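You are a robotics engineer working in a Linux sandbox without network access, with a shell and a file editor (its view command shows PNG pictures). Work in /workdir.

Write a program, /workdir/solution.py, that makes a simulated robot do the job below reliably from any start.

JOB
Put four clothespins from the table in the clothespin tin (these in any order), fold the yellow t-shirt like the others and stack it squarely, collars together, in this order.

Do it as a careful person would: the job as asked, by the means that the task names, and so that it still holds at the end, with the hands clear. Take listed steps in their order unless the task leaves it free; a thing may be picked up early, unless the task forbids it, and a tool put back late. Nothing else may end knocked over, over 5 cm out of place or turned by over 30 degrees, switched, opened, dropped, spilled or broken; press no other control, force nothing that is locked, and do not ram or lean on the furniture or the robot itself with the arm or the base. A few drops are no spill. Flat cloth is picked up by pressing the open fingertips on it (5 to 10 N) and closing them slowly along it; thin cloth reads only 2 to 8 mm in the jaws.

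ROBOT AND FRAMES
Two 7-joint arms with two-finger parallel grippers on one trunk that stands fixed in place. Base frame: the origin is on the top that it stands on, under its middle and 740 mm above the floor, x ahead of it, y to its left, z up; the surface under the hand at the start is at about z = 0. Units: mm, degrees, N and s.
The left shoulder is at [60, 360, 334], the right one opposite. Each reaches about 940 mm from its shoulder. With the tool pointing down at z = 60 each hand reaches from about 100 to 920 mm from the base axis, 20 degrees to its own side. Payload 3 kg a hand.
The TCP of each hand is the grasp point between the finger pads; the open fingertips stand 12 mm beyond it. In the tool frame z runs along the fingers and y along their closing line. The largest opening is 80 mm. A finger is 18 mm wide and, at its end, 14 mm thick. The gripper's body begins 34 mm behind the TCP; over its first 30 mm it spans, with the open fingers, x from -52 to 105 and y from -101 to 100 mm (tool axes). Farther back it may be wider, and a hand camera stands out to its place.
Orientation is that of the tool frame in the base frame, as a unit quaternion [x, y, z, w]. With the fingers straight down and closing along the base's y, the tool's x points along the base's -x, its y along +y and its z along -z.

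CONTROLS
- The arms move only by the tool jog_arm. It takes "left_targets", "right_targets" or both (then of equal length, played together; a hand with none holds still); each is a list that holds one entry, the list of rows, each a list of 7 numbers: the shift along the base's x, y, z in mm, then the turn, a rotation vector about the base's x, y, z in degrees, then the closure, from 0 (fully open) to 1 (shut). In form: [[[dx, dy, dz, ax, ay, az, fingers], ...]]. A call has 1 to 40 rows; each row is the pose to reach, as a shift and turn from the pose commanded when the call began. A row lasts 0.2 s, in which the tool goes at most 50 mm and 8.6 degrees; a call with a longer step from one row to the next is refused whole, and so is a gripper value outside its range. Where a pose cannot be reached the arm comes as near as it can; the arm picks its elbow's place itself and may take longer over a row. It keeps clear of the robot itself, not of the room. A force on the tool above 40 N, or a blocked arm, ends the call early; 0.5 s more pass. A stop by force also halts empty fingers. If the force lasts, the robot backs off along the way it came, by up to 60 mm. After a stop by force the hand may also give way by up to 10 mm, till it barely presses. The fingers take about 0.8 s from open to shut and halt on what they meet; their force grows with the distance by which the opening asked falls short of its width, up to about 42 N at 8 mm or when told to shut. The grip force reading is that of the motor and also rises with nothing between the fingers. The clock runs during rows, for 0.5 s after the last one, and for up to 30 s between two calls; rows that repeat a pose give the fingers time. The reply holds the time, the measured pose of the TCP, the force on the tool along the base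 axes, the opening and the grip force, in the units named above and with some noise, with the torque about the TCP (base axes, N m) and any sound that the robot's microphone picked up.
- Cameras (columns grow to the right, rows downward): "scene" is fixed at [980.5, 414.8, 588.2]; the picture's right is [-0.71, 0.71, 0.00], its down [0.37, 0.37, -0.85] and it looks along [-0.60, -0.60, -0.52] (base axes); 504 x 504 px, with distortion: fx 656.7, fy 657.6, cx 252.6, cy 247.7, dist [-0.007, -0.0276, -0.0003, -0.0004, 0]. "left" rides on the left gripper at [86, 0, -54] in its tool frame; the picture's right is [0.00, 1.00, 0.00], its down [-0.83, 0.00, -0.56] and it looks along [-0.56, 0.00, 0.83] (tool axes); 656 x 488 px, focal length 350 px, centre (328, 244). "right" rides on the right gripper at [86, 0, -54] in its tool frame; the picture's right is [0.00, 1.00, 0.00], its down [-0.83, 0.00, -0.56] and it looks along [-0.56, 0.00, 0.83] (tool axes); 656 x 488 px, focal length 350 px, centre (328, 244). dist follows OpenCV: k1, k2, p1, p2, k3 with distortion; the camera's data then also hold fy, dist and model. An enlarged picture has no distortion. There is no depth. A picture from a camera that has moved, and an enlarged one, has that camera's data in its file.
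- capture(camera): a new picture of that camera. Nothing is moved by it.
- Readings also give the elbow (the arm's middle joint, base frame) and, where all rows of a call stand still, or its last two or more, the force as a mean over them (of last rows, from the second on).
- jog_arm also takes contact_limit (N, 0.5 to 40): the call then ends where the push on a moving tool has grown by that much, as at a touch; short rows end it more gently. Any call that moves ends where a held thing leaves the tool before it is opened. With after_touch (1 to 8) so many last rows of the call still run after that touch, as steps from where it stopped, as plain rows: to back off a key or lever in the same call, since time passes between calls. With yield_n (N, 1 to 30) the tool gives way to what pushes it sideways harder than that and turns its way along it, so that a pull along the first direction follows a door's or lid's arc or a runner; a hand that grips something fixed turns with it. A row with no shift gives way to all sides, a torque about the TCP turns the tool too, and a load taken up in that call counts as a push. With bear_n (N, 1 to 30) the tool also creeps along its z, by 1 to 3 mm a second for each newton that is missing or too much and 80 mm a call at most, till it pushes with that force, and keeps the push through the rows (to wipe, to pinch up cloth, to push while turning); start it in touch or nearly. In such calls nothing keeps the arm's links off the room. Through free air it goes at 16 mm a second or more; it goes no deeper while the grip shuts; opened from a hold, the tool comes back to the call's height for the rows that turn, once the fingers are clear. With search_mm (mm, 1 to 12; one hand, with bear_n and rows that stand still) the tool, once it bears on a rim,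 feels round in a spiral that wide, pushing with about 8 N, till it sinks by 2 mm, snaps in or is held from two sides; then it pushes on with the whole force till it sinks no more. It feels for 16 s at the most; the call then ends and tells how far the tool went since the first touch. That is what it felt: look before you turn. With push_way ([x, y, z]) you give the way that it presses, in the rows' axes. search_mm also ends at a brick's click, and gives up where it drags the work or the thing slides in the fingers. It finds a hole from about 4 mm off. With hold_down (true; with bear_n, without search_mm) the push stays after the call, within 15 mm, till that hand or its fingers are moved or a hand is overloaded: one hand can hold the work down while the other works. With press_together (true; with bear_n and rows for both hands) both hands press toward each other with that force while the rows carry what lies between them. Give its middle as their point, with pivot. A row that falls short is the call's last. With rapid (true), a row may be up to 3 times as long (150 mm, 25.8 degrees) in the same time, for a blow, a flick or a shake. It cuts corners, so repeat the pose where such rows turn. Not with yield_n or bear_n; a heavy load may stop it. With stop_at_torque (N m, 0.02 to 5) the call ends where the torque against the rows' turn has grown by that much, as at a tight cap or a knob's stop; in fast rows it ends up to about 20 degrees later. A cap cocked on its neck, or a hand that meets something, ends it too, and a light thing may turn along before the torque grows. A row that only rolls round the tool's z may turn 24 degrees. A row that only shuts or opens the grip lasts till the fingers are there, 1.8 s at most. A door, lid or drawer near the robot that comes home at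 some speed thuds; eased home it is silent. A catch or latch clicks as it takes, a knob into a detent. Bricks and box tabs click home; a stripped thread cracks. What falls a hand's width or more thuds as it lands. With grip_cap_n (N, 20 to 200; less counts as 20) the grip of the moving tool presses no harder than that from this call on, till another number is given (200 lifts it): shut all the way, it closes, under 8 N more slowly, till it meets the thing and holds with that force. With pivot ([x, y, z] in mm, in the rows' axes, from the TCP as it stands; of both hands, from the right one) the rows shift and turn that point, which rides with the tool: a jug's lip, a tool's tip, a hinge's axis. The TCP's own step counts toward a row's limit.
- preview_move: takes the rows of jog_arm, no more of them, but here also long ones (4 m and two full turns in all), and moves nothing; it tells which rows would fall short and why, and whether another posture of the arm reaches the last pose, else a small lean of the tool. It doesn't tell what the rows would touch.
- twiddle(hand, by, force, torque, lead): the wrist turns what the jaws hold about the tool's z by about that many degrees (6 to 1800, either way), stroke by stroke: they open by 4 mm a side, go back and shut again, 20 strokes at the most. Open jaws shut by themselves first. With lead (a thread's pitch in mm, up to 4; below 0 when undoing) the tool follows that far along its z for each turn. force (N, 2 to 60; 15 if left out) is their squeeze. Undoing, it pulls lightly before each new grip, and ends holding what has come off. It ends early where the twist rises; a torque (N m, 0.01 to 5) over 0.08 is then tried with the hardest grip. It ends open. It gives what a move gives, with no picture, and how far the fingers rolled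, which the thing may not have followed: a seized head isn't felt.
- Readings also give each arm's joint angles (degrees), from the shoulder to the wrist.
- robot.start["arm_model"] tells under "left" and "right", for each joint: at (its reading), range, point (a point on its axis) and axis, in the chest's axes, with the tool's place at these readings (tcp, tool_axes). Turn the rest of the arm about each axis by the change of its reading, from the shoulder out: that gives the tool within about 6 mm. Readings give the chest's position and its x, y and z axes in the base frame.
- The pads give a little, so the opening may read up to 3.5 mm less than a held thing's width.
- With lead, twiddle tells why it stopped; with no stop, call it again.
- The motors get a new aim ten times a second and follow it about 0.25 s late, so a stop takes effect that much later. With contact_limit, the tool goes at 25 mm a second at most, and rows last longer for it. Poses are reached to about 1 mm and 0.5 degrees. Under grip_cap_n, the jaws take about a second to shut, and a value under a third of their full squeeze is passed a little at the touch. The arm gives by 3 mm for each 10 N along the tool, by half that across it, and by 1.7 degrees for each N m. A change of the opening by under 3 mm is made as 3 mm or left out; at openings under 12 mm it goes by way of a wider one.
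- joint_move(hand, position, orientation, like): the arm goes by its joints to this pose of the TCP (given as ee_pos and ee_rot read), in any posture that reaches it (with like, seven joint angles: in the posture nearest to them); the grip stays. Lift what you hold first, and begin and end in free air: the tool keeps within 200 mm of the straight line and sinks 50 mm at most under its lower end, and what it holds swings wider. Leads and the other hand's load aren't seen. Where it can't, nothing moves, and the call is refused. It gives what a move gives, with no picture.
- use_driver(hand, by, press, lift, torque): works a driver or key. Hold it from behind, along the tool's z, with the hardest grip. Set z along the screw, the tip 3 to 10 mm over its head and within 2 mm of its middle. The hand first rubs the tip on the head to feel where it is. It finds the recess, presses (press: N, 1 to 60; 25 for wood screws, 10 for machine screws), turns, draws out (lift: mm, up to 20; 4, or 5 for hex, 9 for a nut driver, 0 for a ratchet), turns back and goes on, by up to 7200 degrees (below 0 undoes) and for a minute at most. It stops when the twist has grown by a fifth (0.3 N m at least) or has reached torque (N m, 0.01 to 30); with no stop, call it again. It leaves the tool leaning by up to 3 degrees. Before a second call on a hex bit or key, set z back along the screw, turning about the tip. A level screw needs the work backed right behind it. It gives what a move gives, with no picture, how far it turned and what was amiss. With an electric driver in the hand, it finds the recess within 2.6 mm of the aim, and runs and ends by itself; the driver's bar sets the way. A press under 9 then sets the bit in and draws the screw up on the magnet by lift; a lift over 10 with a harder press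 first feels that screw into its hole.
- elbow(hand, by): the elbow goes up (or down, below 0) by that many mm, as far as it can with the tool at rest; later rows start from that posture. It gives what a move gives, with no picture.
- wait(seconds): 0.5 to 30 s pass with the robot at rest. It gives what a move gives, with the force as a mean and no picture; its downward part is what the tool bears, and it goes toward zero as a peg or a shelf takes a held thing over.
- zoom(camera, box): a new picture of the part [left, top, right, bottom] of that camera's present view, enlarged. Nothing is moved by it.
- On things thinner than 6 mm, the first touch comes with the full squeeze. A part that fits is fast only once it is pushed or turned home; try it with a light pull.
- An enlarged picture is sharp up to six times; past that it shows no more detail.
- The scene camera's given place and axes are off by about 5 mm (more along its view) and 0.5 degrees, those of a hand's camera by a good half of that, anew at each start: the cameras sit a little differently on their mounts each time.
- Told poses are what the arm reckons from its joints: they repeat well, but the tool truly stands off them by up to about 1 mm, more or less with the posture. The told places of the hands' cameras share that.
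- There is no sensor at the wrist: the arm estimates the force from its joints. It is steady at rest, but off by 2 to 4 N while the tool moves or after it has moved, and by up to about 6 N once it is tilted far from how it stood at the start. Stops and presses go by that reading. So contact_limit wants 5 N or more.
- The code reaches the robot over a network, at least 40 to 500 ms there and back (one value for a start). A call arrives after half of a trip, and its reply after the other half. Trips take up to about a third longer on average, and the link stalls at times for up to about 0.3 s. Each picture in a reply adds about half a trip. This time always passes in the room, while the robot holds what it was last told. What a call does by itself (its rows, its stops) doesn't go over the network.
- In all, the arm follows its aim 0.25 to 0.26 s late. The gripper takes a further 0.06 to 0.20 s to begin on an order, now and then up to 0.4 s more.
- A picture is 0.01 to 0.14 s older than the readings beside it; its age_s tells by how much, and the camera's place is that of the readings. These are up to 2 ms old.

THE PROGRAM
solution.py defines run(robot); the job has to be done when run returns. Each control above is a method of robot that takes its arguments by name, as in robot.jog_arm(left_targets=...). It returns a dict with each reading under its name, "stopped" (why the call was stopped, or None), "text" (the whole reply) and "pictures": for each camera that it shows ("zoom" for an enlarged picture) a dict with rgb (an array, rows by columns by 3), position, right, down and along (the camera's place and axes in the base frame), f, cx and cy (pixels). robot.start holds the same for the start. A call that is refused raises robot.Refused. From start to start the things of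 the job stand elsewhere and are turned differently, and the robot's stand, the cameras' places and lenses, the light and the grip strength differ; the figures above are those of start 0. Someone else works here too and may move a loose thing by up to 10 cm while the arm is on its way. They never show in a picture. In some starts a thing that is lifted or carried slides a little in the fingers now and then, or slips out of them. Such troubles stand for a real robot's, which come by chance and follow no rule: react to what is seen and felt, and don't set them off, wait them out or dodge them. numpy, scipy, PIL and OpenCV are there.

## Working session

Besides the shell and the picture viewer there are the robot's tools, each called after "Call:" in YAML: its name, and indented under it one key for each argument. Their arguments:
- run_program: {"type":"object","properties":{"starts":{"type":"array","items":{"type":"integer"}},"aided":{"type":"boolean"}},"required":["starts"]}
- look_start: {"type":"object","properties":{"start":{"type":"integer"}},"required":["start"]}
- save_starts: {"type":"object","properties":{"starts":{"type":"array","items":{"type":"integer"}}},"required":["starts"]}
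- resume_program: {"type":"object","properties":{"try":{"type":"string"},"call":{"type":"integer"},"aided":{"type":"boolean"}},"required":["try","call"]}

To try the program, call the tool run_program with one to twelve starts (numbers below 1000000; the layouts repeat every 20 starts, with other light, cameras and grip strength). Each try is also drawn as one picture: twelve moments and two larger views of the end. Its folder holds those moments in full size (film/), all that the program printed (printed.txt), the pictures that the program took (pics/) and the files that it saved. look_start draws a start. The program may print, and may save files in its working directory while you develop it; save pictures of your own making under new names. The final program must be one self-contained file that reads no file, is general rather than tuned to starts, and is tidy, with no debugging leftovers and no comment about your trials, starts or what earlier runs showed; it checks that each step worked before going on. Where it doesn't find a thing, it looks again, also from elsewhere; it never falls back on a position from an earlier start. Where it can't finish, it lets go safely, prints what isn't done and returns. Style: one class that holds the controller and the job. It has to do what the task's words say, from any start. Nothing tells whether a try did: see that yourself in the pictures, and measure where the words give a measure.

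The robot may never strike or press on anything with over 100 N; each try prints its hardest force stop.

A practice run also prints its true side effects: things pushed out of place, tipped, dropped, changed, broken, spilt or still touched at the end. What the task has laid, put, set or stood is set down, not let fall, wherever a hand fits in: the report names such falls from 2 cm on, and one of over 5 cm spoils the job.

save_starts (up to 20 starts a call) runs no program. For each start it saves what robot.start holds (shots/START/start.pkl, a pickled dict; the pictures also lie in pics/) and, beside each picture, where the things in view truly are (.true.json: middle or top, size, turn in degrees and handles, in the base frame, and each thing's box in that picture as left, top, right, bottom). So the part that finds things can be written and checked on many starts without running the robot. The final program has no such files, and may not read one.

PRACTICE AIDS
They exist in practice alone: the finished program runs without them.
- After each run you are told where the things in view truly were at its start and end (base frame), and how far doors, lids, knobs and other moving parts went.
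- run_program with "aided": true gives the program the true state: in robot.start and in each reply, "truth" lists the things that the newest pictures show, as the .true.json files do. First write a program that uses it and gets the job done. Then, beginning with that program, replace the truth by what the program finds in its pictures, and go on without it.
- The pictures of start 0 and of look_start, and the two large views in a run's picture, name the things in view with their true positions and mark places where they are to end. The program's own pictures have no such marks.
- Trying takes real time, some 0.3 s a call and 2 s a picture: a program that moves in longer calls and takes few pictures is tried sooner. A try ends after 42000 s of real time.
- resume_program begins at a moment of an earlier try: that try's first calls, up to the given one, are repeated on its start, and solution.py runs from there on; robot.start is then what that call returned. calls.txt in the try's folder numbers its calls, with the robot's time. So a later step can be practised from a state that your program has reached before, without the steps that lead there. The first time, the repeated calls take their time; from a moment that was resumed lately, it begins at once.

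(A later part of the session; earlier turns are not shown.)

```bash
cd /workdir; cat /tmp/bash_jobs.1000/e41580fdb0a6/stdout | tail -72; grep -c . solution.py; pgrep -f runfake
```

```text
PILE [579.  -7.] 180
SHIRT up True rect [557. 204.] 188 [256. 218.] 0.83
PILE [552. 227.] 189
SHIRT up True rect [549. 516.] 162 [258. 220.] 0.82
PILE [553. 538.] 164
END 192.3

7 gap 22 [584. -33. 111.] [302.  39. 111.]
--- 8 t=952 cost 218min
HEM (array([601., 163.]), np.float64(153.0)) -0.04 [ 242.  139. 1181.] area 33392
HEM (array([315.,  32.]), np.float64(0.0)) 0.64 [91. 31. 52.] area 94524
HEM (array([274.,   7.]), np.float64(0.0)) 1.04 [63. 10. 13.] area 109620
HEM (array([274., -10.]), np.float64(0.0)) 1.01 [12. 19. 23.] area 127344
HEM (array([275.,  -2.]), np.float64(0.0)) 1.03 [ 6. 21. 21.] area 129684
HEM (array([280.,  -4.]), np.float64(0.0)) 1.06 [14. 19. 19.] area 130180
HEM (array([ 522., -197.]), np.float64(86.0)) 0.62 [ 49.  55. 263.] area 97800
HEM (array([251.,  16.]), np.float64(2.0)) 0.71 [ 41.  41. 180.] area 102572
HEM (array([282.,   4.]), np.float64(-3.0)) 0.94 [36. 15. 33.] area 112920
HEM (array([273.,   0.]), np.float64(0.0)) 1.05 [23. 15. 20.] area 123320
HEM (array([275.,  -4.]), np.float64(0.0)) 1.05 [23. 13. 18.] area 123572
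HEM (array([314.,   8.]), np.float64(0.0)) 1.02 [97. 19. 26.] area 101952
Folding the shirt: the shirt could not be spread out
HEM (array([280.,  -2.]), np.float64(0.0)) 1.1 [10. 11. 33.] area 129640
HEM (array([280.,   3.]), np.float64(0.0)) 1.07 [ 6. 14. 13.] area 132700
REACH 94 [75. 75. 77. 77. 79. 79. 79. 81. 81. 81. 81. 81. 81. 79. 77. 77. 75. 71.]
REACH 110 [93. 95. 95. 95. 95. 95. 95. 95. 95. 95. 91. 91. 89. 91. 89. 87. 85. 79.]
Folding the shirt: a side of the shirt did not fold in
HEM (array([279., -61.]), np.float64(0.0)) 0.17 [  19.  126. 1406.] area 76180
HEM (array([320., -22.]), np.float64(4.0)) 0.93 [109.  14.  31.] area 101672
HEM (array([271.,   1.]), np.float64(-3.0)) 1.03 [ 7. 12. 16.] area 132648
REACH 94 [69. 72. 71. 74. 76. 75. 76. 76. 76. 77. 77. 77. 74. 74. 74. 73. 70. 69.]
REACH 115 [147. 148. 153. 154. 153. 152. 149. 144. 135. 126. 121. 126. 121. 112. 103.  96.  85.  76.]
Folding the shirt: a side of the shirt did not fold in
HEM (array([264., -76.]), np.float64(-7.0)) 0.33 [  78.   96. 1336.] area 81576
HEM (array([323.,   1.]), np.float64(0.0)) 1.05 [106.  14.  22.] area 102444
HEM (array([280.,   2.]), np.float64(0.0)) 1.09 [ 6. 11. 18.] area 134516
HEM (array([280.,   1.]), np.float64(0.0)) 1.08 [ 8. 12. 13.] area 133712
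REACH 94 [69. 71. 71. 71. 71. 73. 71. 73. 73. 73. 71. 71. 71. 73. 71. 71. 71. 69.]
REACH 118 [149. 149. 151. 149. 151. 153. 153. 153. 155. 153. 147. 137. 135. 127. 123. 121. 115. 105.]
Folding the shirt: a side of the shirt did not fold in
HEM (array([275., -82.]), np.float64(-3.0)) 0.35 [  26.   94. 1387.] area 85852
OUT OF TIME

42 gap 18 [370. -59. 390.] [ 586. -125.  390.]
208 gap 30 [579.  44. 111.] [303.  62. 111.]
215 gap 28 [303. -61.  72.] [582.  -5.  72.]
216 gap 28 [317. -40. 124.] [574. -52. 124.]
263 gap 26 [587. -12. 111.] [296.  56. 111.]
333 gap 27 [ 302. -103.   26.] [579. -43.  26.]
334 gap 27 [ 302. -103.   26.] [579. -43.  26.]
335 gap 21 [317. -62. 124.] [571. -71. 124.]
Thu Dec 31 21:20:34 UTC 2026
911
```

Call:
run_program:
  starts: [82,83,85,88,93,96]

```text
start 82: the program ran to its end; ended at 950 s after 316 calls; force stops 1, the hardest at 51 N; side effects: pin tin was pushed out of place; apple tee is still touched; picture: runs/013_start82/film.png
truly, at the start (base frame, mm): clothespin middle [658.0, -242.0, 8.0], turned 9.0 degrees; clothespin middle [523.0, -186.0, 8.0], turned 61.0 degrees; clothespin middle [641.0, -173.0, 8.0], turned 1.0 degrees; clothespin middle [608.0, -95.0, 8.0], turned 0.0 degrees; yellow t-shirt middle [501.0, 173.0, 34.0], its own corners (two of the hem, then the upper outer ends) [[433.0, 173.0, 2.0], [489.0, 173.0, 1.0], [530.0, 79.0, 1.0], [442.0, 255.0, 5.0]], the middle of its top edge [592.0, 168.0, 2.0], 21% lying open; clothespin tin middle [401.0, -220.0, 25.0], turned 86.0 degrees; folded blue t-shirt middle [558.0, 450.0, 31.0], turned 104.0 degrees; folded green t-shirt middle [548.0, 438.0, 10.0], turned 101.0 degrees
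truly, at the end (base frame, mm): pin tin top [369.0, -337.0, 4.0], turned 1.0 degrees; clothespin middle [366.0, -331.0, 12.0], turned 1.0 degrees; clothespin middle [366.0, -349.0, 28.0], turned 1.0 degrees; clothespin middle [366.0, -331.0, 28.0], turned 1.0 degrees; yellow t-shirt middle [482.0, -70.0, 12.0], its own corners (two of the hem, then the upper outer ends) [[333.0, 91.0, 7.0], [631.0, 47.0, 6.0], [682.0, -141.0, 1.0], [334.0, -38.0, 4.0]], the middle of its top edge [490.0, -56.0, 2.0], 52% lying open; clothespin tin middle [369.0, -337.0, 25.0], turned 1.0 degrees; crank roller middle [502.0, -218.0, -292.0], turned 90.0 degrees; folded green t-shirt middle [538.0, 436.0, 10.0], turned 99.0 degrees; folded blue t-shirt middle [567.0, 448.0, 31.0], turned 98.0 degrees; baking tray middle [502.0, -245.0, -308.0], turned 90.0 degrees
38 t=924.0 13r  L[448. 139. 424.] w3.5 F[-0.  0. -1.] j[ -1. -23.  26. 126.  10.  75. -69.] R[ 449. -137.  426.] w4.9 F[0. 1. 0.] j[ 16. -21.  12. 126.   4.  74. -64.]  stops so far: 1, the hardest at 51 N
#308 hang jog_arm real79 t=926.1 1r {'contact_limit': 5} L[450. 160. 431.] w3.5 F[ 0. -3. -0.] j[ -1. -24.  24. 127.  10.  76. -72.] R[ 450. -161.  430.] w4.9 F[-2.  5. -0.] j[ 16. -22.  10. 127.   4.  75. -66.] stopped in row 1 (right hand): the force on the tool changed by as much as was asked; the commanded pose now lies on the row's line, as far along as the tool got stops so far: 1, the hardest at 51 N | stopped in row 1 (right hand): the force on the tool changed by as much as was asked; the commanded pose now lies on the row's line, as far along as the tool got
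#309 lay jog_arm real215 t=931.0 21r  L[330.  78.  21.] w3.5 F[1. 0. 0.] j[-80. -30. 140. 148.  67.  20. -12.] R[630.  24.  22.] w4.1 F[-2.  1. -0.] j[  29.   50.    5.   92.   -7.   39. -132.]  stops so far: 1, the hardest at 51 N
#310 release jog_arm real44 t=933.0 4r  L[329.  77. 107.] w34.5 F[-0. -2. -1.] j[-51. -13. 105. 156.  32.  23.  13.] R[631.  22. 107.] w34.2 F[-1.  1. -2.] j[  28.   40.    7.   94.   -6.   46. -133.]  stops so far: 1, the hardest at 51 N
#311 withdraw jog_arm real9 t=936.7 14r  L[480. 380. 270.] w34.5 F[ 0. -1. -1.] j[-33. -20.  30. 147.  13.  51. -72.] R[ 479. -380.  270.] w34.2 F[ 0.  1. -1.] j[ 11. -18. -14. 147.  -6.  50. -58.]  stops so far: 1, the hardest at 51 N
#312 withdraw joint_move real5 t=938.5 {'hand': 'left', 'position': [480.0, 380.0, 270.4], 'orientation': [0.498, 0.867, 0.0, 0.0], 'like': [0, -17, 0, 143, 0, 52, -60]} L[480. 380. 270.] w34.5 F[ 0. -1.  0.] j[ -1. -17.  -2. 147.  -1.  50. -62.]  stops so far: 1, the hardest at 51 N
#313 overview jog_arm real7 t=941.0 9r  L[536.  70. 506.] w34.5 F[-2. -0. -2.] j[ 12.  18.  18.  68.   7. 115.  33.]  stops so far: 1, the hardest at 51 N
#314 overview capture real2 
SHIRT up False rect [500. -54.] 172 [390. 253.] 0.8
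#315 pinch jog_arm real15 t=946.3 21r  L[609. 316. 239.] w34.5 F[ 0. -2. -1.] j[ -11.    7.   18.  126.  -16.   47. -150.] R[ 445. -268.  208.] w34.2 F[-1.  1. -1.] j[  6. -18.   9. 162.  -3.  27.  18.]  stops so far: 1, the hardest at 51 N
#316 pinch jog_arm real25 t=950.2 13r  L[618.  28.  20.] w34.5 F[-0.  1. -0.] j[  13.   47.   18.  101.  -23.   36. -144.] R[345.  72.  20.] w36.2 F[-1.  2.  0.] j[ 28.  34.  25. 129. -63.  27. 116.]  stops so far: 1, the hardest at 51 N
OUT OF TIME

start 83: the program ran to its end; ended at 956 s after 349 calls; force stops 1, the hardest at 53 N; side effects: pin tin was pushed out of place; apple tee is still touched; picture: runs/013_start83/film.png
truly, at the start (base frame, mm): clothespin middle [641.0, -240.0, 8.0], turned -7.0 degrees; pin tin top [379.0, -204.0, 4.0], turned 67.0 degrees; clothespin middle [647.0, -148.0, 8.0], turned 12.0 degrees; clothespin middle [630.0, -196.0, 8.0], turned 6.0 degrees; clothespin middle [512.0, -199.0, 8.0], turned 108.0 degrees; yellow t-shirt middle [489.0, 167.0, 34.0], its own corners (two of the hem, then the upper outer ends) [[558.0, 167.0, 2.0], [501.0, 167.0, 1.0], [460.0, 261.0, 1.0], [548.0, 85.0, 5.0]], the middle of its top edge [398.0, 172.0, 2.0], 21% lying open; clothespin tin middle [379.0, -204.0, 25.0], turned 67.0 degrees; folded blue t-shirt middle [577.0, 577.0, 31.0], turned 86.0 degrees
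truly, at the end (base frame, mm): pin tin top [360.0, -345.0, 4.0], turned 0.0 degrees; clothespin middle [360.0, -332.0, 12.0], turned 0.0 degrees; clothespin middle [359.0, -353.0, 28.0], turned 0.0 degrees; clothespin middle [361.0, -335.0, 28.0], turned -1.0 degrees; yellow t-shirt middle [562.0, -77.0, 13.0], its own corners (two of the hem, then the upper outer ends) [[482.0, -11.0, 2.0], [655.0, 77.0, 1.0], [493.0, 85.0, 1.0], [555.0, -240.0, 1.0]], the middle of its top edge [555.0, -144.0, 5.0], 41% lying open; clothespin tin middle [360.0, -345.0, 25.0], turned 0.0 degrees; baking tray middle [502.0, 45.0, -308.0], turned 90.0 degrees; crank roller middle [502.0, -218.0, -292.0], turned 90.0 degrees; baking tray middle [502.0, -245.0, -308.0], turned 90.0 degrees; oven tray middle [502.0, 335.0, -306.0], turned 90.0 degrees
. 380. 269.] w33.8 F[ 0. -0. -0.] j[-12. -17.   9. 147.   4.  50. -66.]  stops so far: 1, the hardest at 53 N
#335 overview jog_arm real12 t=906.1 9r  L[536.  69. 506.] w33.8 F[-1.  0. -1.] j[  3.  20.  32.  67.   3. 116.  36.]  stops so far: 1, the hardest at 53 N
#336 overview capture real1 
SHIRT up True rect [345.  14.] 177 [233. 228.] 0.85
HEM (array([ 301., -100.]), np.float64(87.0)) 0.19 [ 205.   93. 1204.] area 45232
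#337 hold_longest jog_arm real9 t=908.6 1r  L[538.  70. 506.] w39.8 F[-1. -0. -2.] j[  3.  20.  32.  67.   3. 116.  36.]  stops so far: 1, the hardest at 53 N
#338 pinch jog_arm real76 t=912.6 14r  L[393. 105.  20.] w35.9 F[-1. -1. -0.] j[ 14.  24.  16. 147. -36.  12. -25.]  stops so far: 1, the hardest at 53 N
#339 pinch jog_arm real158 t=915.1 8r {'bear_n': 8} L[394. 105.  15.] w4.1 F[-0.  0.  6.] j[ 13.  25.  16. 147. -36.  11. -26.]  stops so far: 1, the hardest at 53 N
#340 lay_strip jog_arm real254 t=922.8 32r  L[561. 280.  24.] w3.9 F[1. 0. 0.] j[-15.  31.  20. 132. -31.  21. -58.] R[ 560. -221.  400.] w34.3 F[ 1.  0. -0.] j[ 14.  -7.   2. 117.   0.  70. -75.]  stops so far: 1, the hardest at 53 N
#341 lay_strip capture real4 
SHIRT up True rect [562.  67.] 172 [157. 260.] 0.81
#342 pinch jog_arm real98 t=925.5 10r  R[579. -44.  21.] w34.3 F[1. 1. 2.] j[ 25.  40.   6. 112.  -8.  28. -53.]  stops so far: 1, the hardest at 53 N
#343 pinch jog_arm real153 t=928.7 8r {'bear_n': 8} R[581. -44.  18.] w4.8 F[2. 1. 8.] j[ 25.  40.   6. 112.  -8.  28. -53.]  stops so far: 1, the hardest at 53 N
#344 release jog_arm real79 t=931.2 4r  L[560. 280. 111.] w34.0 F[1. 0. 1.] j[-24.  18.  31. 136. -19.  30. -68.]  stops so far: 1, the hardest at 53 N
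#345 lay_strip jog_arm real235 t=938.7 31r  L[559. 222. 399.] w34.0 F[-0. -1.  1.] j[-30. -10.  43. 117.   7.  71. -80.] R[ 558. -281.   22.] w4.4 F[1. 1. 2.] j[  6.  29.   3. 134.  -4.  18. -78.]  stops so far: 1, the hardest at 53 N
#346 lay_strip capture real2 
SHIRT up True rect [573. -45.] 190 [236. 298.] 0.76
#347 pinch jog_arm real191 t=943.4 10r  L[642.  95.  20.] w36.3 F[ 1.  0. -0.] j[ -3.  48.  29. 103. -36.  38. -43.]  stops so far: 1, the hardest at 53 N
#348 pinch jog_arm real217 t=948.9 8r {'bear_n': 8} L[643.  95.  16.] w5.3 F[-1.  0. 10.] j[ -2.  49.  28. 102. -36.  37. -43.]  stops so far: 1, the hardest at 53 N
#349 release jog_arm real245 t=955.8 4r  R[ 560. -279.  110.] w34.5 F[ 1.  0. -1.] j[  4.  16.   5. 136.  -3.  29. -79.]  stops so far: 1, the hardest at 53 N
OUT OF TIME

start 85: the program ran to its end; ended at 120 s after 87 calls; force stops 1, the hardest at 40 N; side effects: none; picture: runs/013_start85/film.png
truly, at the start (base frame, mm): clothespin middle [647.0, -223.0, 8.0], turned -14.0 degrees; pin tin top [377.0, -223.0, 4.0], turned 110.0 degrees; clothespin middle [653.0, -122.0, 8.0], turned 9.0 degrees; clothespin middle [509.0, -146.0, 8.0], turned 88.0 degrees; clothespin middle [658.0, -166.0, 8.0], turned 3.0 degrees; yellow t-shirt middle [499.0, 170.0, 34.0], its own corners (two of the hem, then the upper outer ends) [[491.0, 132.0, 2.0], [478.0, 189.0, 2.0], [487.0, 269.0, 1.0], [555.0, 133.0, 1.0]], the middle of its top edge [498.0, 208.0, 54.0], 18% lying open; clothespin tin middle [377.0, -223.0, 25.0], turned 110.0 degrees
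truly, at the end (base frame, mm): clothespin middle [390.0, -217.0, 12.0], turned 109.0 degrees; pin tin top [381.0, -220.0, 4.0], turned 109.0 degrees; clothespin middle [373.0, -220.0, 12.0], turned 109.0 degrees; clothespin middle [390.0, -216.0, 28.0], turned 110.0 degrees; clothespin middle [648.0, -223.0, 8.0], turned -14.0 degrees; yellow t-shirt middle [499.0, 170.0, 34.0], its own corners (two of the hem, then the upper outer ends) [[491.0, 132.0, 2.0], [478.0, 189.0, 2.0], [487.0, 269.0, 1.0], [555.0, 133.0, 1.0]], the middle of its top edge [498.0, 208.0, 54.0], 18% lying open; folded blue t-shirt middle [489.0, 493.0, 31.0], turned 119.0 degrees; folded green t-shirt middle [483.0, 488.0, 10.0], turned 117.0 degrees; clothespin tin middle [381.0, -220.0, 25.0], turned 109.0 degrees
 -14. 147.  -5.  50. -59.] R[ 567. -150.  416.] w28.3 F[-0. -0. -2.] j[ 25.  13.  -7.  86.   9. 103.  18.]  stops so far: 1, the hardest at 40 N
#71 survey_pins capture real1 
#72 take_pin jog_arm real11 t=100.2 8r  R[ 650. -224.  105.] w28.3 F[-0. -0.  1.] j[ 24.  29. -11. 115.   9.  37.  23.]  stops so far: 1, the hardest at 40 N
#73 take_pin capture real2 
#74 survey_pins jog_arm real7 t=102.7 8r  L[480. 380. 270.] w79.9 F[ 0.  0. -1.] j[ 11. -18. -14. 147.  -6.  50. -58.] R[ 567. -150.  416.] w28.3 F[ 0.  1. -1.] j[ 25.  14.  -7.  86.   9. 103.  18.]  stops so far: 1, the hardest at 40 N
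#75 survey_pins capture real1 
#76 take_pin jog_arm real9 t=106.0 7r  R[ 588. -186.  106.] w28.3 F[-1. -1. -0.] j[ 27.  22.  -9. 126.   6.  32.  10.]  stops so far: 1, the hardest at 40 N
#77 take_pin capture real2 
#78 take_pin jog_arm real3 t=107.1 2r  R[ 584. -187.   33.] w28.3 F[-0.  0.  1.] j[ 26.  32.  -6. 125.   9.  23.   8.]  stops so far: 1, the hardest at 40 N
#79 take_pin jog_arm real4 t=108.2 1r {'contact_limit': 12} R[ 583. -187.   18.] w28.3 F[-0. -0.  1.] j[ 25.  34.  -6. 124.   9.  22.   8.]  stops so far: 1, the hardest at 40 N
#80 take_pin jog_arm real4 t=109.2 1r {'grip_cap_n': 200} R[ 583. -187.   18.] w15.4 F[-1.  0.  1.] j[ 25.  34.  -6. 124.   9.  22.   8.]  stops so far: 1, the hardest at 40 N
#81 hover_at_tin jog_arm real19 t=112.8 15r  R[ 389. -227.  126.] w15.4 F[1. 0. 0.] j[ 18.  -7.   4. 165.   2.  21. -88.]  stops so far: 1, the hardest at 40 N
#82 hover_at_tin capture real2 
#83 hover_at_tin jog_arm real7 t=114.3 2r  R[ 390. -218.   76.] w15.4 F[-0. -1. -1.] j[ 18.   5.   4. 163.  -3.  12. -83.]  stops so far: 1, the hardest at 40 N
#84 put_pin jog_arm real10 t=116.3 1r {'contact_limit': 12} R[ 389. -219.   40.] w15.4 F[-1.  0.  0.] j[ 19.  14.   2. 161.  -6.   5. -82.]  stops so far: 1, the hardest at 40 N
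#85 put_pin jog_arm real6 t=117.6 3r  R[ 389. -218.   99.] w22.3 F[-0. -0. -1.] j[ 16.  -0.   7. 163.   0.  17. -86.]  stops so far: 1, the hardest at 40 N
Not done: the clothespins, and the shirt after them (a clothespin could not be picked up).
#86 let_go jog_arm real3 t=118.4 1r  L[480. 380. 270.] w79.9 F[-0.  0. -1.] j[ 11. -18. -14. 147.  -5.  50. -59.] R[ 389. -218.  130.] w22.3 F[1. 1. 0.] j[ 17.  -7.   7. 164.   2.  23. -88.]  stops so far: 1, the hardest at 40 N
#87 withdraw jog_arm real7 t=120.4 7r  R[ 480. -380.  270.] w22.3 F[-1.  1. -0.] j[ -1. -17.  -2. 147.  -0.  50. -62.]  stops so far: 1, the hardest at 40 N
END 120.4

start 88: the program ran to its end; ended at 848 s after 313 calls; force stops 4, the hardest at 65 N; side effects: none; picture: runs/013_start88/film.png
truly, at the start (base frame, mm): clothespin middle [650.0, -222.0, 8.0], turned -4.0 degrees; pin tin top [446.0, -151.0, 4.0], turned 93.0 degrees; clothespin middle [520.0, -226.0, 8.0], turned 89.0 degrees; clothespin middle [575.0, -95.0, 8.0], turned -16.0 degrees; clothespin middle [621.0, -161.0, 8.0], turned 1.0 degrees; yellow t-shirt middle [491.0, 170.0, 34.0], its own corners (two of the hem, then the upper outer ends) [[499.0, 208.0, 2.0], [512.0, 151.0, 2.0], [503.0, 71.0, 1.0], [435.0, 207.0, 1.0]], the middle of its top edge [492.0, 132.0, 54.0], 18% lying open; clothespin tin middle [446.0, -151.0, 25.0], turned 93.0 degrees
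truly, at the end (base frame, mm): clothespin middle [453.0, -154.0, 12.0], turned 91.0 degrees; pin tin top [444.0, -151.0, 4.0], turned 91.0 degrees; clothespin middle [435.0, -152.0, 12.0], turned 91.0 degrees; clothespin middle [453.0, -153.0, 28.0], turned 90.0 degrees; clothespin middle [434.0, -153.0, 28.0], turned 92.0 degrees; yellow t-shirt middle [573.0, 571.0, 55.0], its own corners (two of the hem, then the upper outer ends) [[506.0, 590.0, 55.0], [540.0, 625.0, 45.0], [652.0, 637.0, 49.0], [477.0, 550.0, 47.0]], the middle of its top edge [459.0, 623.0, 43.0], 32% lying open; folded blue t-shirt middle [559.0, 571.0, 31.0], turned 67.0 degrees; folded green t-shirt middle [545.0, 574.0, 10.0], turned 68.0 degrees; clothespin tin middle [444.0, -151.0, 25.0], turned 91.0 degrees
got
#298 push_pile jog_arm real2 t=818.4 1r  L[531. 424.  20.] w79.6 F[ 0.  0. -0.] j[ -0.  28.  -4. 135. -70.  30. -36.]  stops so far: 4, the hardest at 65 N
#299 push_pile jog_arm real21 t=821.1 3r {'contact_limit': 15} L[518. 472.  19.] w79.6 F[-0. -2.  1.] j[ -3.  27. -10. 136. -87.  21. -36.]  stops so far: 4, the hardest at 65 N
#300 push_pile jog_arm real3 t=822.0 1r  L[509. 449.  19.] w79.6 F[-0.  1.  0.] j[ -1.  26.  -9. 138. -88.  23. -33.]  stops so far: 4, the hardest at 65 N
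#301 push_pile jog_arm real5 t=824.2 4r  L[511. 448. 189.] w79.6 F[-0. -0.  1.] j[ -2.  -3.  -5. 149. -56.  33. -69.]  stops so far: 4, the hardest at 65 N
#302 look_at_pile jog_arm real8 t=827.8 14r  L[600. 572. 405.] w79.6 F[-1. -1. -0.] j[-10.  14. -12.  88.  -3.  94. -21.]  stops so far: 4, the hardest at 65 N
#303 look_at_pile capture real2 
SHIRT up True rect [559. 581.] 158 [242. 210.] 0.88
PILE [555. 574.] 158
#304 hover_at_tin jog_arm real7 t=830.9 9r  R[ 355. -385.  125.] w23.8 F[ 2. -1. -2.] j[-30. -18.  34. 174.  26.  23. -22.]  stops so far: 4, the hardest at 65 N
#305 hover_at_tin capture real2 
#306 hover_at_tin jog_arm real5 t=832.8 2r  R[ 366. -386.   76.] w23.8 F[ 0. -0. -2.] j[-44.  -1.  40. 172.   3.   9.  -7.]  stops so far: 4, the hardest at 65 N
#307 slide_tin jog_arm real4 t=834.5 1r {'contact_limit': 12} R[ 364. -385.   50.] w23.8 F[ 1. -1. -2.] j[-31.   8.  16. 169. -39.   4.  23.]  stops so far: 4, the hardest at 65 N
#308 slide_tin jog_arm real4 t=835.6 1r  R[ 365. -385.   50.] w2.4 F[ 1. -0. -2.] j[-32.   8.  16. 169. -39.   4.  23.]  stops so far: 4, the hardest at 65 N
#309 slide_tin jog_arm real18 t=839.8 16r  R[ 484. -153.   49.] w22.4 F[ 0. -2. -2.] j[-24.  31.  43. 138. -50.  27. -30.]  stops so far: 4, the hardest at 65 N
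#310 slide_tin jog_arm real8 t=843.2 14r  R[ 531. -124.  277.] w22.4 F[-2. -0. -3.] j[-24.  19.  52. 108.  -4.  81.  31.]  stops so far: 4, the hardest at 65 N
#311 slide_tin capture real1 
#312 withdraw jog_arm real8 t=846.5 9r  L[480. 381. 270.] w79.6 F[1. 0. 1.] j[  1. -17.  -4. 147.  -1.  50. -62.] R[ 480. -380.  270.] w22.4 F[ 2. -0. -3.] j[-38. -21.  35. 147.  15.  52. -75.]  stops so far: 4, the hardest at 65 N
#313 withdraw joint_move real5 t=848.4 {'hand': 'right', 'position': [480.0, -380.5, 269.6], 'orientation': [-0.502, 0.865, 0.001, -0.002], 'like': [0, -17, 0, 143, 0, 52, -60]} R[ 481. -380.  270.] w22.4 F[ 0. -2. -3.] j[ -1. -17.  -2. 147.  -1.  50. -62.]  stops so far: 4, the hardest at 65 N
END 848.4

start 93: the program ran to its end; ended at 956 s after 313 calls; force stops 1, the hardest at 49 N; side effects: pin tin was pushed out of place; apple tee is still touched; picture: runs/013_start93/film.png
truly, at the start (base frame, mm): clothespin middle [531.0, -223.0, 8.0], turned 98.0 degrees; pin tin top [439.0, -245.0, 4.0], turned 94.0 degrees; clothespin middle [623.0, -217.0, 8.0], turned -4.0 degrees; clothespin middle [655.0, -178.0, 8.0], turned 2.0 degrees; clothespin middle [555.0, -65.0, 8.0], turned 1.0 degrees; yellow t-shirt middle [489.0, 167.0, 34.0], its own corners (two of the hem, then the upper outer ends) [[558.0, 167.0, 2.0], [501.0, 167.0, 1.0], [460.0, 260.0, 1.0], [548.0, 85.0, 5.0]], the middle of its top edge [398.0, 172.0, 2.0], 21% lying open; clothespin tin middle [439.0, -245.0, 25.0], turned 94.0 degrees
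truly, at the end (base frame, mm): clothespin middle [360.0, -355.0, 12.0], turned 0.0 degrees; pin tin top [361.0, -345.0, 4.0], turned 0.0 degrees; clothespin middle [362.0, -337.0, 12.0], turned -1.0 degrees; clothespin middle [362.0, -354.0, 28.0], turned -1.0 degrees; clothespin middle [365.0, -331.0, 28.0], turned -5.0 degrees; yellow t-shirt middle [355.0, 7.0, 12.0], its own corners (two of the hem, then the upper outer ends) [[281.0, -37.0, 14.0], [282.0, 37.0, 15.0], [333.0, 103.0, 6.0], [354.0, -87.0, 6.0]], the middle of its top edge [236.0, 26.0, 2.0], 30% lying open; clothespin tin middle [361.0, -345.0, 25.0], turned 0.0 degrees; folded green t-shirt middle [481.0, 517.0, 10.0], turned 61.0 degrees; folded blue t-shirt middle [489.0, 521.0, 31.0], turned 63.0 degrees
ar: 1, the hardest at 49 N
#301 fold_over jog_arm real159 t=920.2 24r  L[239.  76.  29.] w3.2 F[ 0. -0.  1.] j[ 26.  17.  18. 160. -54.   6.   4.] R[258. -69.  29.] w2.6 F[1. 1. 1.] j[ 42.  16.   7. 160. -25.   5. -12.]  stops so far: 1, the hardest at 49 N
#302 release jog_arm real218 t=927.3 4r  L[241.  76. 119.] w34.2 F[ 2. -0.  0.] j[  6. -13.  59. 166.  30.  23. -57.] R[260. -70. 119.] w33.6 F[ 0.  1. -2.] j[ 31.  -6.  26. 165.   8.  21. -37.]  stops so far: 1, the hardest at 49 N
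#303 withdraw jog_arm real9 t=930.2 10r  L[480. 380. 270.] w34.2 F[-0. -1.  1.] j[-28. -19.  25. 147.  10.  51. -71.] R[ 481. -380.  269.] w33.6 F[-1.  1. -1.] j[  2. -17.  -5. 147.  -2.  50. -61.]  stops so far: 1, the hardest at 49 N
#304 withdraw joint_move real6 t=931.9 {'hand': 'left', 'position': [479.8, 380.4, 269.5], 'orientation': [0.5, 0.866, -0.001, -0.003], 'like': [0, -17, 0, 143, 0, 52, -60]} L[480. 380. 269.] w34.2 F[-0. -1. -0.] j[ -1. -17.  -2. 147.  -1.  50. -62.]  stops so far: 1, the hardest at 49 N
#305 overview jog_arm real8 t=934.3 8r  L[456.  70. 456.] w34.2 F[ 2.  0. -2.] j[  9.   1.  22.  98.  12. 102.  31.]  stops so far: 1, the hardest at 49 N
#306 overview capture real2 
SHIRT up True rect [337.  -5.] 185 [235. 219.] 0.85
Folding the shirt: it is not folded like the others
#307 let_go jog_arm real5 t=936.0 3r  L[457.  70. 455.] w34.2 F[ 0. -1. -2.] j[ 10. -14.  23. 114.   6.  79.  31.] R[ 480. -380.  269.] w33.6 F[-1.  1. -1.] j[  2. -17.  -5. 147.  -2.  50. -61.]  stops so far: 1, the hardest at 49 N
#308 withdraw jog_arm real7 t=938.4 8r  L[479. 380. 270.] w34.2 F[ 1. -1. -0.] j[  5. -18.  -8. 147.  -3.  50. -61.]  stops so far: 1, the hardest at 49 N
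#309 overview jog_arm real11 t=941.7 9r  L[537.  70. 505.] w34.2 F[ 2. -1. -1.] j[ 18.  18.  12.  67.   8. 116.  32.]  stops so far: 1, the hardest at 49 N
#310 overview capture real2 
SHIRT up True rect [337.  -7.] 186 [237. 224.] 0.85
HEM (array([295.,  98.]), np.float64(-87.0)) 0.2 [ 211.   91. 1193.] area 45260
#311 hold_longest jog_arm real9 t=944.6 1r  L[537.  70. 506.] w40.3 F[ 2. -0. -1.] j[ 17.  18.  12.  68.   9. 116.  32.]  stops so far: 1, the hardest at 49 N
#312 pinch jog_arm real51 t=948.6 14r  L[404.  81.  22.] w34.8 F[-1.  1.  6.] j[ 25.  24.  10. 145. -19.  12. -37.]  stops so far: 1, the hardest at 49 N
#313 pinch jog_arm real347 t=956.0 8r {'bear_n': 8} L[405.  82.  21.] w4.6 F[ 2. -2.  8.] j[ 25.  24.  10. 145. -20.  11. -36.]  stops so far: 1, the hardest at 49 N
OUT OF TIME

start 96: the program ran to its end; ended at 435 s after 164 calls; force stops 0; side effects: none; picture: runs/013_start96/film.png
truly, at the start (base frame, mm): clothespin middle [659.0, -78.0, 8.0], turned 11.0 degrees; clothespin middle [538.0, -121.0, 8.0], turned 128.0 degrees; clothespin middle [652.0, -158.0, 8.0], turned 5.0 degrees; clothespin middle [621.0, -226.0, 8.0], turned -20.0 degrees; yellow t-shirt middle [499.0, 170.0, 34.0], its own corners (two of the hem, then the upper outer ends) [[491.0, 132.0, 2.0], [478.0, 189.0, 2.0], [487.0, 269.0, 1.0], [555.0, 133.0, 1.0]], the middle of its top edge [498.0, 208.0, 54.0], 18% lying open; clothespin tin middle [392.0, -152.0, 25.0], turned 117.0 degrees
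truly, at the end (base frame, mm): pin tin top [396.0, -150.0, 4.0], turned 117.0 degrees; clothespin middle [392.0, -156.0, 12.0], turned 117.0 degrees; clothespin middle [407.0, -146.0, 28.0], turned 116.0 degrees; clothespin middle [391.0, -157.0, 28.0], turned 118.0 degrees; yellow t-shirt middle [495.0, 559.0, 55.0], its own corners (two of the hem, then the upper outer ends) [[426.0, 502.0, 58.0], [404.0, 555.0, 48.0], [493.0, 645.0, 55.0], [552.0, 478.0, 49.0]], the middle of its top edge [388.0, 517.0, 43.0], 28% lying open; folded green t-shirt middle [473.0, 547.0, 10.0], turned 113.0 degrees; clothespin tin middle [396.0, -150.0, 25.0], turned 117.0 degrees
]  
#145 withdraw jog_arm real11 t=386.4 18r  R[ 479. -380.  270.] w80.0 F[-0.  1.  0.] j[  1. -18.  -4. 147.  -1.  50. -62.]  
#146 look_at_pile jog_arm real9 t=389.4 8r  L[632. 232. 404.] w34.3 F[ 2.  2. -1.] j[ 4. 16.  9. 85.  1. 95. 13.]  
#147 look_at_pile capture real2 
SHIRT up True rect [604. 239.] 189 [223. 193.] 0.93
PILE [602. 239.] 190
#148 push_pile jog_arm real8 t=393.2 15r  L[627.  95.  50.] w80.0 F[0. 1. 0.] j[ 19.  49.  14.  88. -35.  70. -29.]  
#149 push_pile jog_arm real3 t=394.6 4r  L[622. 118.  19.] w80.0 F[ 3. -0. -0.] j[ 18.  49.  13.  92. -37.  65. -28.]  
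#150 push_pile jog_arm real356 t=409.3 18r {'contact_limit': 15} L[522. 450.  19.] w80.0 F[ 2.  0. -1.] j[ -5.  30.   0. 130. -45.  42. -30.]  
#151 push_pile jog_arm real8 t=410.1 1r  L[531. 428.  19.] w80.0 F[ 2.  0. -1.] j[ -3.  31.   1. 128. -43.  44. -29.]  
#152 push_pile jog_arm real7 t=412.2 4r  L[532. 427. 190.] w80.0 F[ 2.  2. -1.] j[ -5.   8.   5. 131. -32.  60. -43.]  
#153 look_at_pile jog_arm real7 t=414.7 9r  L[522. 546. 404.] w80.0 F[-0.  1. -1.] j[-14.  -2.  -5. 108.  -5.  89. -19.]  
#154 look_at_pile capture real1 
SHIRT up True rect [480. 556.] 201 [224. 195.] 0.92
PILE [478. 555.] 202
#155 hover_at_tin jog_arm real8 t=417.5 9r  R[ 358. -385.  125.] w24.1 F[ 1. -1.  0.] j[-23. -16.  24. 174.  18.  22. -16.]  
#156 hover_at_tin capture real1 
#157 hover_at_tin jog_arm real4 t=419.1 2r  R[ 368. -384.   77.] w24.1 F[ 0. -1.  1.] j[-32.  -0.  28. 172.  -0.   9.  -4.]  
#158 slide_tin jog_arm real5 t=420.8 1r {'contact_limit': 12} R[ 366. -385.   50.] w24.1 F[-0.  1.  1.] j[-25.   8.  12. 170. -26.   3.  14.]  
#159 slide_tin jog_arm real6 t=422.0 1r  R[ 366. -385.   50.] w2.5 F[-0.  1.  1.] j[-25.   8.  12. 170. -26.   3.  14.]  
#160 slide_tin jog_arm real19 t=426.6 19r  R[ 431. -129.   50.] w21.4 F[-1. -3.  1.] j[-14.  25.  38. 145. -46.  21. -52.]  
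#161 slide_tin jog_arm real8 t=430.6 17r  R[ 486. -118.  276.] w21.4 F[-2. -1. -1.] j[-26.  11.  54. 117.   3.  78.  28.]  
#162 slide_tin capture real1 
#163 withdraw jog_arm real6 t=433.5 8r  L[480. 380. 270.] w80.0 F[ 1.  2. -0.] j[ -2. -17.  -1. 147.  -0.  50. -62.] R[ 480. -380.  269.] w21.4 F[ 1. -2.  1.] j[-34. -20.  31. 147.  13.  51. -73.]  
#164 withdraw joint_move real4 t=435.3 {'hand': 'right', 'position': [480.4, -379.7, 269.4], 'orientation': [-0.502, 0.865, -0.002, 0.001], 'like': [0, -17, 0, 143, 0, 52, -60]} R[ 481. -379.  269.] w21.4 F[ 0. -2.  3.] j[ -1. -17.  -2. 147.  -1.  50. -62.]  
END 435.3
```

```bash
cd /workdir; for k in 82 83 88 93 96; do echo "=== $k"; grep -v "^#" runs/013_start$k/printed.txt | awk '/^SHIRT/{l=$0; if ($3=="True" && $0 !~ /0\.[0-7][0-9]?$/) print; next} {print}' | sed 's/np.float64//g; s/array//g' | cut -c1-150; done
```

```text
=== 82
HEM (([411., 169.]), (34.0)) -0.14 [ 268.  245. 1141.] area 30320
SHIRT up True rect [557. -14.] 187 [191. 360.] 0.87
HEM (([ 471., -198.]), (85.0)) 0.57 [180. 117. 157.] area 70120
SHIRT up True rect [551. -12.] 182 [163. 368.] 0.8
Spreading the shirt: a move fell short: stopped in row 3 (right hand): the held thing left the tool; the commanded pose is now the measured one
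HEM (([ 561., -113.]), (56.0)) 0.58 [158.  91. 149.] area 71572
SHIRT up True rect [556.   2.] 176 [178. 392.] 0.89
HEM (([315.,   8.]), (1.0)) 1.08 [86.  6. 20.] area 110656
HEM (([267.,  -2.]), (2.0)) 1.06 [19.  7. 12.] area 131024
REACH 94 [ 99. 101.  98.  99.  98. 100.  99.  98.  98.  97.  96.  96.  95.  96.  95.  95.  94.  95.]
REACH 92 [ 97.  98.  99.  99.  98.  99.  97.  96.  97.  98.  98.  99. 100. 100.  99.  99.  98.  99.]
SHIRT up True rect [326.   0.] 180 [228. 204.] 0.93
PILE [561. 448.] 194
PILE [610.   2.] 180
SHIRT up True rect [326.   0.] 180 [228. 204.] 0.92
SHIRT up True rect [611.  -1.] 180 [218. 214.] 0.94
STACK (([ 1., -3.]), (0.0))
Folding the shirt: the shirt does not lie squarely on the pile
SHIRT up True rect [610.  -4.] 180 [224. 220.] 0.93
SHIRT up True rect [336.  -4.] 167 [200. 197.] 0.81
PILE [629.   2.] 180
PILE [613. 236.] 186
PILE [569. 446.] 188
SHIRT up True rect [327.  -8.] 167 [212. 211.] 0.81
HEM (([239.,  67.]), (-14.0)) -0.05 [ 225.  123. 1198.] area 36120
SHIRT up True rect [572.  37.] 180 [176. 306.] 0.8
HEM (([339., -58.]), (17.0)) 0.64 [112.  86.  57.] area 94200
HEM (([647., -39.]), (165.0)) 1.11 [ 6.  4. 12.] area 138568
OUT OF TIME
=== 83
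HEM (([590., 181.]), (-153.0)) -0.08 [ 253.  177. 1147.] area 35104
HEM (([330.,  12.]), (5.0)) 1.08 [93.  4. 19.] area 108128
HEM (([272.,   6.]), (-3.0)) 1.04 [-0.  7.  6.] area 143180
REACH 94 [92. 93. 94. 93. 92. 91. 92. 91. 92. 92. 92. 92. 91. 92. 91. 92. 91. 90.]
REACH 97 [ 99. 100. 100. 101. 102. 101. 100. 101. 100.  99.  98.  97.  96.  95.  96.  97.  98.  97.]
Folding the shirt: a move fell short: stopped in row 4 (right hand): the held thing left the tool; the commanded pose is now the measured one
HEM (([262., -53.]), (-7.0)) 0.2 [  -4.  126. 1429.] area 80172
SHIRT up True rect [550.  15.] 171 [195. 372.] 0.8
HEM (([325.,  11.]), (6.0)) 1.11 [90.  5. 21.] area 107944
HEM (([279.,   5.]), (-1.0)) 1.1 [10.  5.  7.] area 135404
REACH 94 [ 91.  94.  96.  96.  97.  97.  99. 100. 100. 100. 101. 101. 101. 102. 100. 100.  99.  95.]
REACH 90 [95. 95. 92. 92. 90. 89. 91. 89. 88. 86. 86. 85. 85. 84. 86. 86. 87. 85.]
SHIRT up True rect [335.  34.] 181 [237. 247.] 0.82
Folding the shirt: it is not folded like the others
SHIRT up True rect [336.  32.] 180 [236. 252.] 0.84
HEM (([299., -92.]), (88.0)) 0.27 [ 195.   81. 1209.] area 49784
SHIRT up True rect [558.   7.] 183 [165. 378.] 0.88
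HEM (([327.,   0.]), (-3.0)) 1.09 [102.   4.  23.] area 107152
HEM (([277.,   6.]), (1.0)) 1.08 [6. 2. 8.] area 137488
REACH 94 [91. 91. 93. 92. 94. 94. 93. 93. 93. 92. 92. 92. 91. 91. 91. 90. 90. 88.]
REACH 97 [97. 97. 97. 98. 98. 98. 99. 97. 97. 96. 94. 92. 91. 91. 92. 92. 92. 91.]
Folding the shirt: a move fell short: stopped in row 3 (right hand): the held thing left the tool; the commanded pose is now the measured one
HEM (([262., -47.]), (-4.0)) 0.22 [   9.  124. 1416.] area 78100
HEM (([325.,   4.]), (-6.0)) 1.1 [89.  5. 22.] area 108588
HEM (([277.,   1.]), (0.0)) 1.11 [4. 2. 5.] area 134248
REACH 94 [91. 95. 97. 97. 97. 97. 97. 97. 97. 97. 97. 95. 95. 95. 95. 93. 93. 91.]
REACH 93 [97. 95. 97. 97. 99. 99. 99. 97. 97. 95. 95. 91. 91. 91. 91. 89. 89. 89.]
SHIRT up True rect [346.  12.] 180 [228. 224.] 0.86
Folding the shirt: it is not folded like the others
SHIRT up True rect [345.  14.] 177 [233. 228.] 0.85
HEM (([ 301., -100.]), (87.0)) 0.19 [ 205.   93. 1204.] area 45232
SHIRT up True rect [562.  67.] 172 [157. 260.] 0.81
OUT OF TIME
=== 88
Clothespins: a move fell short: stopped in row 2 (right hand): the force on the tool passed its limit at 65 N (the readings are from after the stop); 
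HEM (([593., 182.]), (-138.0)) -0.22 [ 267.  209. 1156.] area 27764
HEM (([503., 222.]), (-100.0)) 0.53 [200. 126. 166.] area 68608
SHIRT up True rect [471.  -6.] 171 [373. 328.] 0.81
HEM (([297.,  23.]), (0.0)) 0.78 [ 65.  38. 151.] area 99080
Spreading the shirt: a move fell short: stopped in row 1 (right hand): the force on the tool passed its limit at 51 N (the readings are from after the
HEM (([298.,  23.]), (-1.0)) 0.84 [69. 39. 23.] area 103348
Spreading the shirt: the cloth is not in the fingers
HEM (([290.,  19.]), (0.0)) 0.86 [62. 34. 23.] area 104720
Spreading the shirt: the cloth is not in the fingers
HEM (([ 366., -108.]), (0.0)) 0.11 [256. 115.  29.] area 40920
SHIRT up True rect [542.  16.] 183 [160. 359.] 0.83
SHIRT up True rect [560. -28.] 178 [196. 325.] 0.8
HEM (([321.,   9.]), (1.0)) 1.09 [95.  5. 18.] area 109344
HEM (([270.,   5.]), (2.0)) 1.05 [19. 11. 11.] area 130604
REACH 94 [ 88.  95.  99. 102. 103. 105. 108. 109. 109. 110. 109. 108. 108. 109. 108. 108. 107. 104.]
REACH 81 [76. 77. 78. 78. 79. 80. 83. 83. 82. 83. 81. 82. 81. 83. 84. 85. 87. 88.]
SHIRT up True rect [304.  16.] 186 [241. 197.] 0.92
PILE [553. 572.] 161
PILE [596.  53.] 186
SHIRT up True rect [304.  16.] 186 [241. 197.] 0.91
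SHIRT up True rect [596.  61.] 187 [237. 207.] 0.89
STACK (([1., 8.]), (-0.7365932464599609))
SHIRT up True rect [596.  62.] 187 [237. 208.] 0.89
PILE [596.  54.] 186
SHIRT up True rect [565. 258.] 189 [238. 208.] 0.89
PILE [566. 251.] 188
SHIRT up True rect [547. 511.] 172 [241. 209.] 0.89
PILE [545. 504.] 171
SHIRT up True rect [559. 581.] 158 [242. 210.] 0.88
PILE [555. 574.] 158
END 848.4
=== 93
HEM (([576., 177.]), (-141.0)) -0.15 [ 272. 1156. 1137.] area 30092
SHIRT up True rect [568.   3.] 182 [222. 370.] 0.82
HEM (([310.,  26.]), (-8.0)) 1.1 [81.  8. 34.] area 113268
HEM (([268.,  -6.]), (2.0)) 1.09 [-3.  6. 14.] area 138832
REACH 94 [87. 86. 87. 87. 88. 90. 89. 88. 89. 89. 88. 87. 88. 88. 87. 89. 88. 85.]
REACH 101 [107. 106. 105. 105. 106. 105. 104. 104. 105. 104. 104. 105. 104. 104. 105. 106. 105. 103.]
SHIRT up True rect [344. -17.] 176 [234. 250.] 0.81
Folding the shirt: it is not folded like the others
SHIRT up True rect [342. -19.] 176 [237. 254.] 0.81
HEM (([457., -59.]), (-180.0)) 0.23 [ 196.   96. 1208.] area 48816
Spreading the shirt: the cloth is not in the fingers
HEM (([528., 246.]), (-90.0)) -0.22 [ 272.  189. 1152.] area 27320
SHIRT up True rect [567. -14.] 188 [164. 376.] 0.8
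HEM (([517., 214.]), (-105.0)) 1.05 [19.  8. 18.] area 130388
HEM (([273.,  -9.]), (2.0)) 1.03 [6. 8. 9.] area 135088
REACH 94 [ 85.  86.  89.  90.  92.  93.  92.  94.  95.  96.  98.  97.  98.  99.  99. 102. 103. 103.]
REACH 93 [92. 96. 95. 96. 98. 99. 98. 99. 99. 98. 97. 96. 96. 97. 96. 96. 97. 98.]
SHIRT up True rect [334. -10.] 182 [225. 215.] 0.92
Folding the shirt: it is not folded like the others
SHIRT up True rect [333. -12.] 181 [229. 219.] 0.92
HEM (([376., 100.]), (-90.0)) 0.22 [ 202.   91. 1211.] area 46196
Spreading the shirt: the cloth is not in the fingers
SHIRT up True rect [334.  -9.] 180 [228. 222.] 0.91
HEM (([382., 102.]), (-90.0)) 0.22 [ 203.   99. 1211.] area 46176
HEM (([322.,   9.]), (-4.0)) 1.09 [95.  5. 23.] area 107432
HEM (([272.,   2.]), (2.0)) 1.11 [1. 3. 9.] area 133120
REACH 94 [89. 90. 92. 93. 92. 94. 95. 94. 95. 95. 96. 95. 95. 96. 95. 95. 96. 95.]
REACH 94 [93. 94. 97. 97. 96. 97. 97. 96. 95. 94. 94. 93. 92. 92. 91. 92. 92. 91.]
SHIRT up True rect [337.  -5.] 185 [235. 219.] 0.85
Folding the shirt: it is not folded like the others
SHIRT up True rect [337.  -7.] 186 [237. 224.] 0.85
HEM (([295.,  98.]), (-87.0)) 0.2 [ 211.   91. 1193.] area 45260
OUT OF TIME
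=== 96
HEM (([385., 172.]), (41.0)) -0.21 [ 263.  197. 1162.] area 28164
HEM (([309.,  -3.]), (-2.0)) 1.09 [88.  7. 20.] area 112708
HEM (([263.,   3.]), (2.0)) 1.06 [-9.  6.  8.] area 138444
REACH 94 [94. 95. 96. 98. 97. 98. 98. 97. 96. 97. 97. 96. 95. 95. 92. 93. 93. 90.]
REACH 93 [91. 91. 92. 92. 91. 92. 91. 90. 90. 91. 90. 88. 87. 88. 88. 87. 88. 87.]
SHIRT up True rect [340.   9.] 180 [228. 194.] 0.92
PILE [475. 546.] 206
PILE [625.  17.] 181
SHIRT up True rect [340.  10.] 180 [228. 192.] 0.93
SHIRT up True rect [627.  17.] 180 [222. 190.] 0.95
STACK (([2., 0.]), (1.1934894323349))
SHIRT up True rect [628.  18.] 179 [222. 191.] 0.94
PILE [625.  18.] 180
SHIRT up True rect [604. 239.] 189 [223. 193.] 0.93
PILE [602. 239.] 190
SHIRT up True rect [480. 556.] 201 [224. 195.] 0.92
PILE [478. 555.] 202
END 435.3
```

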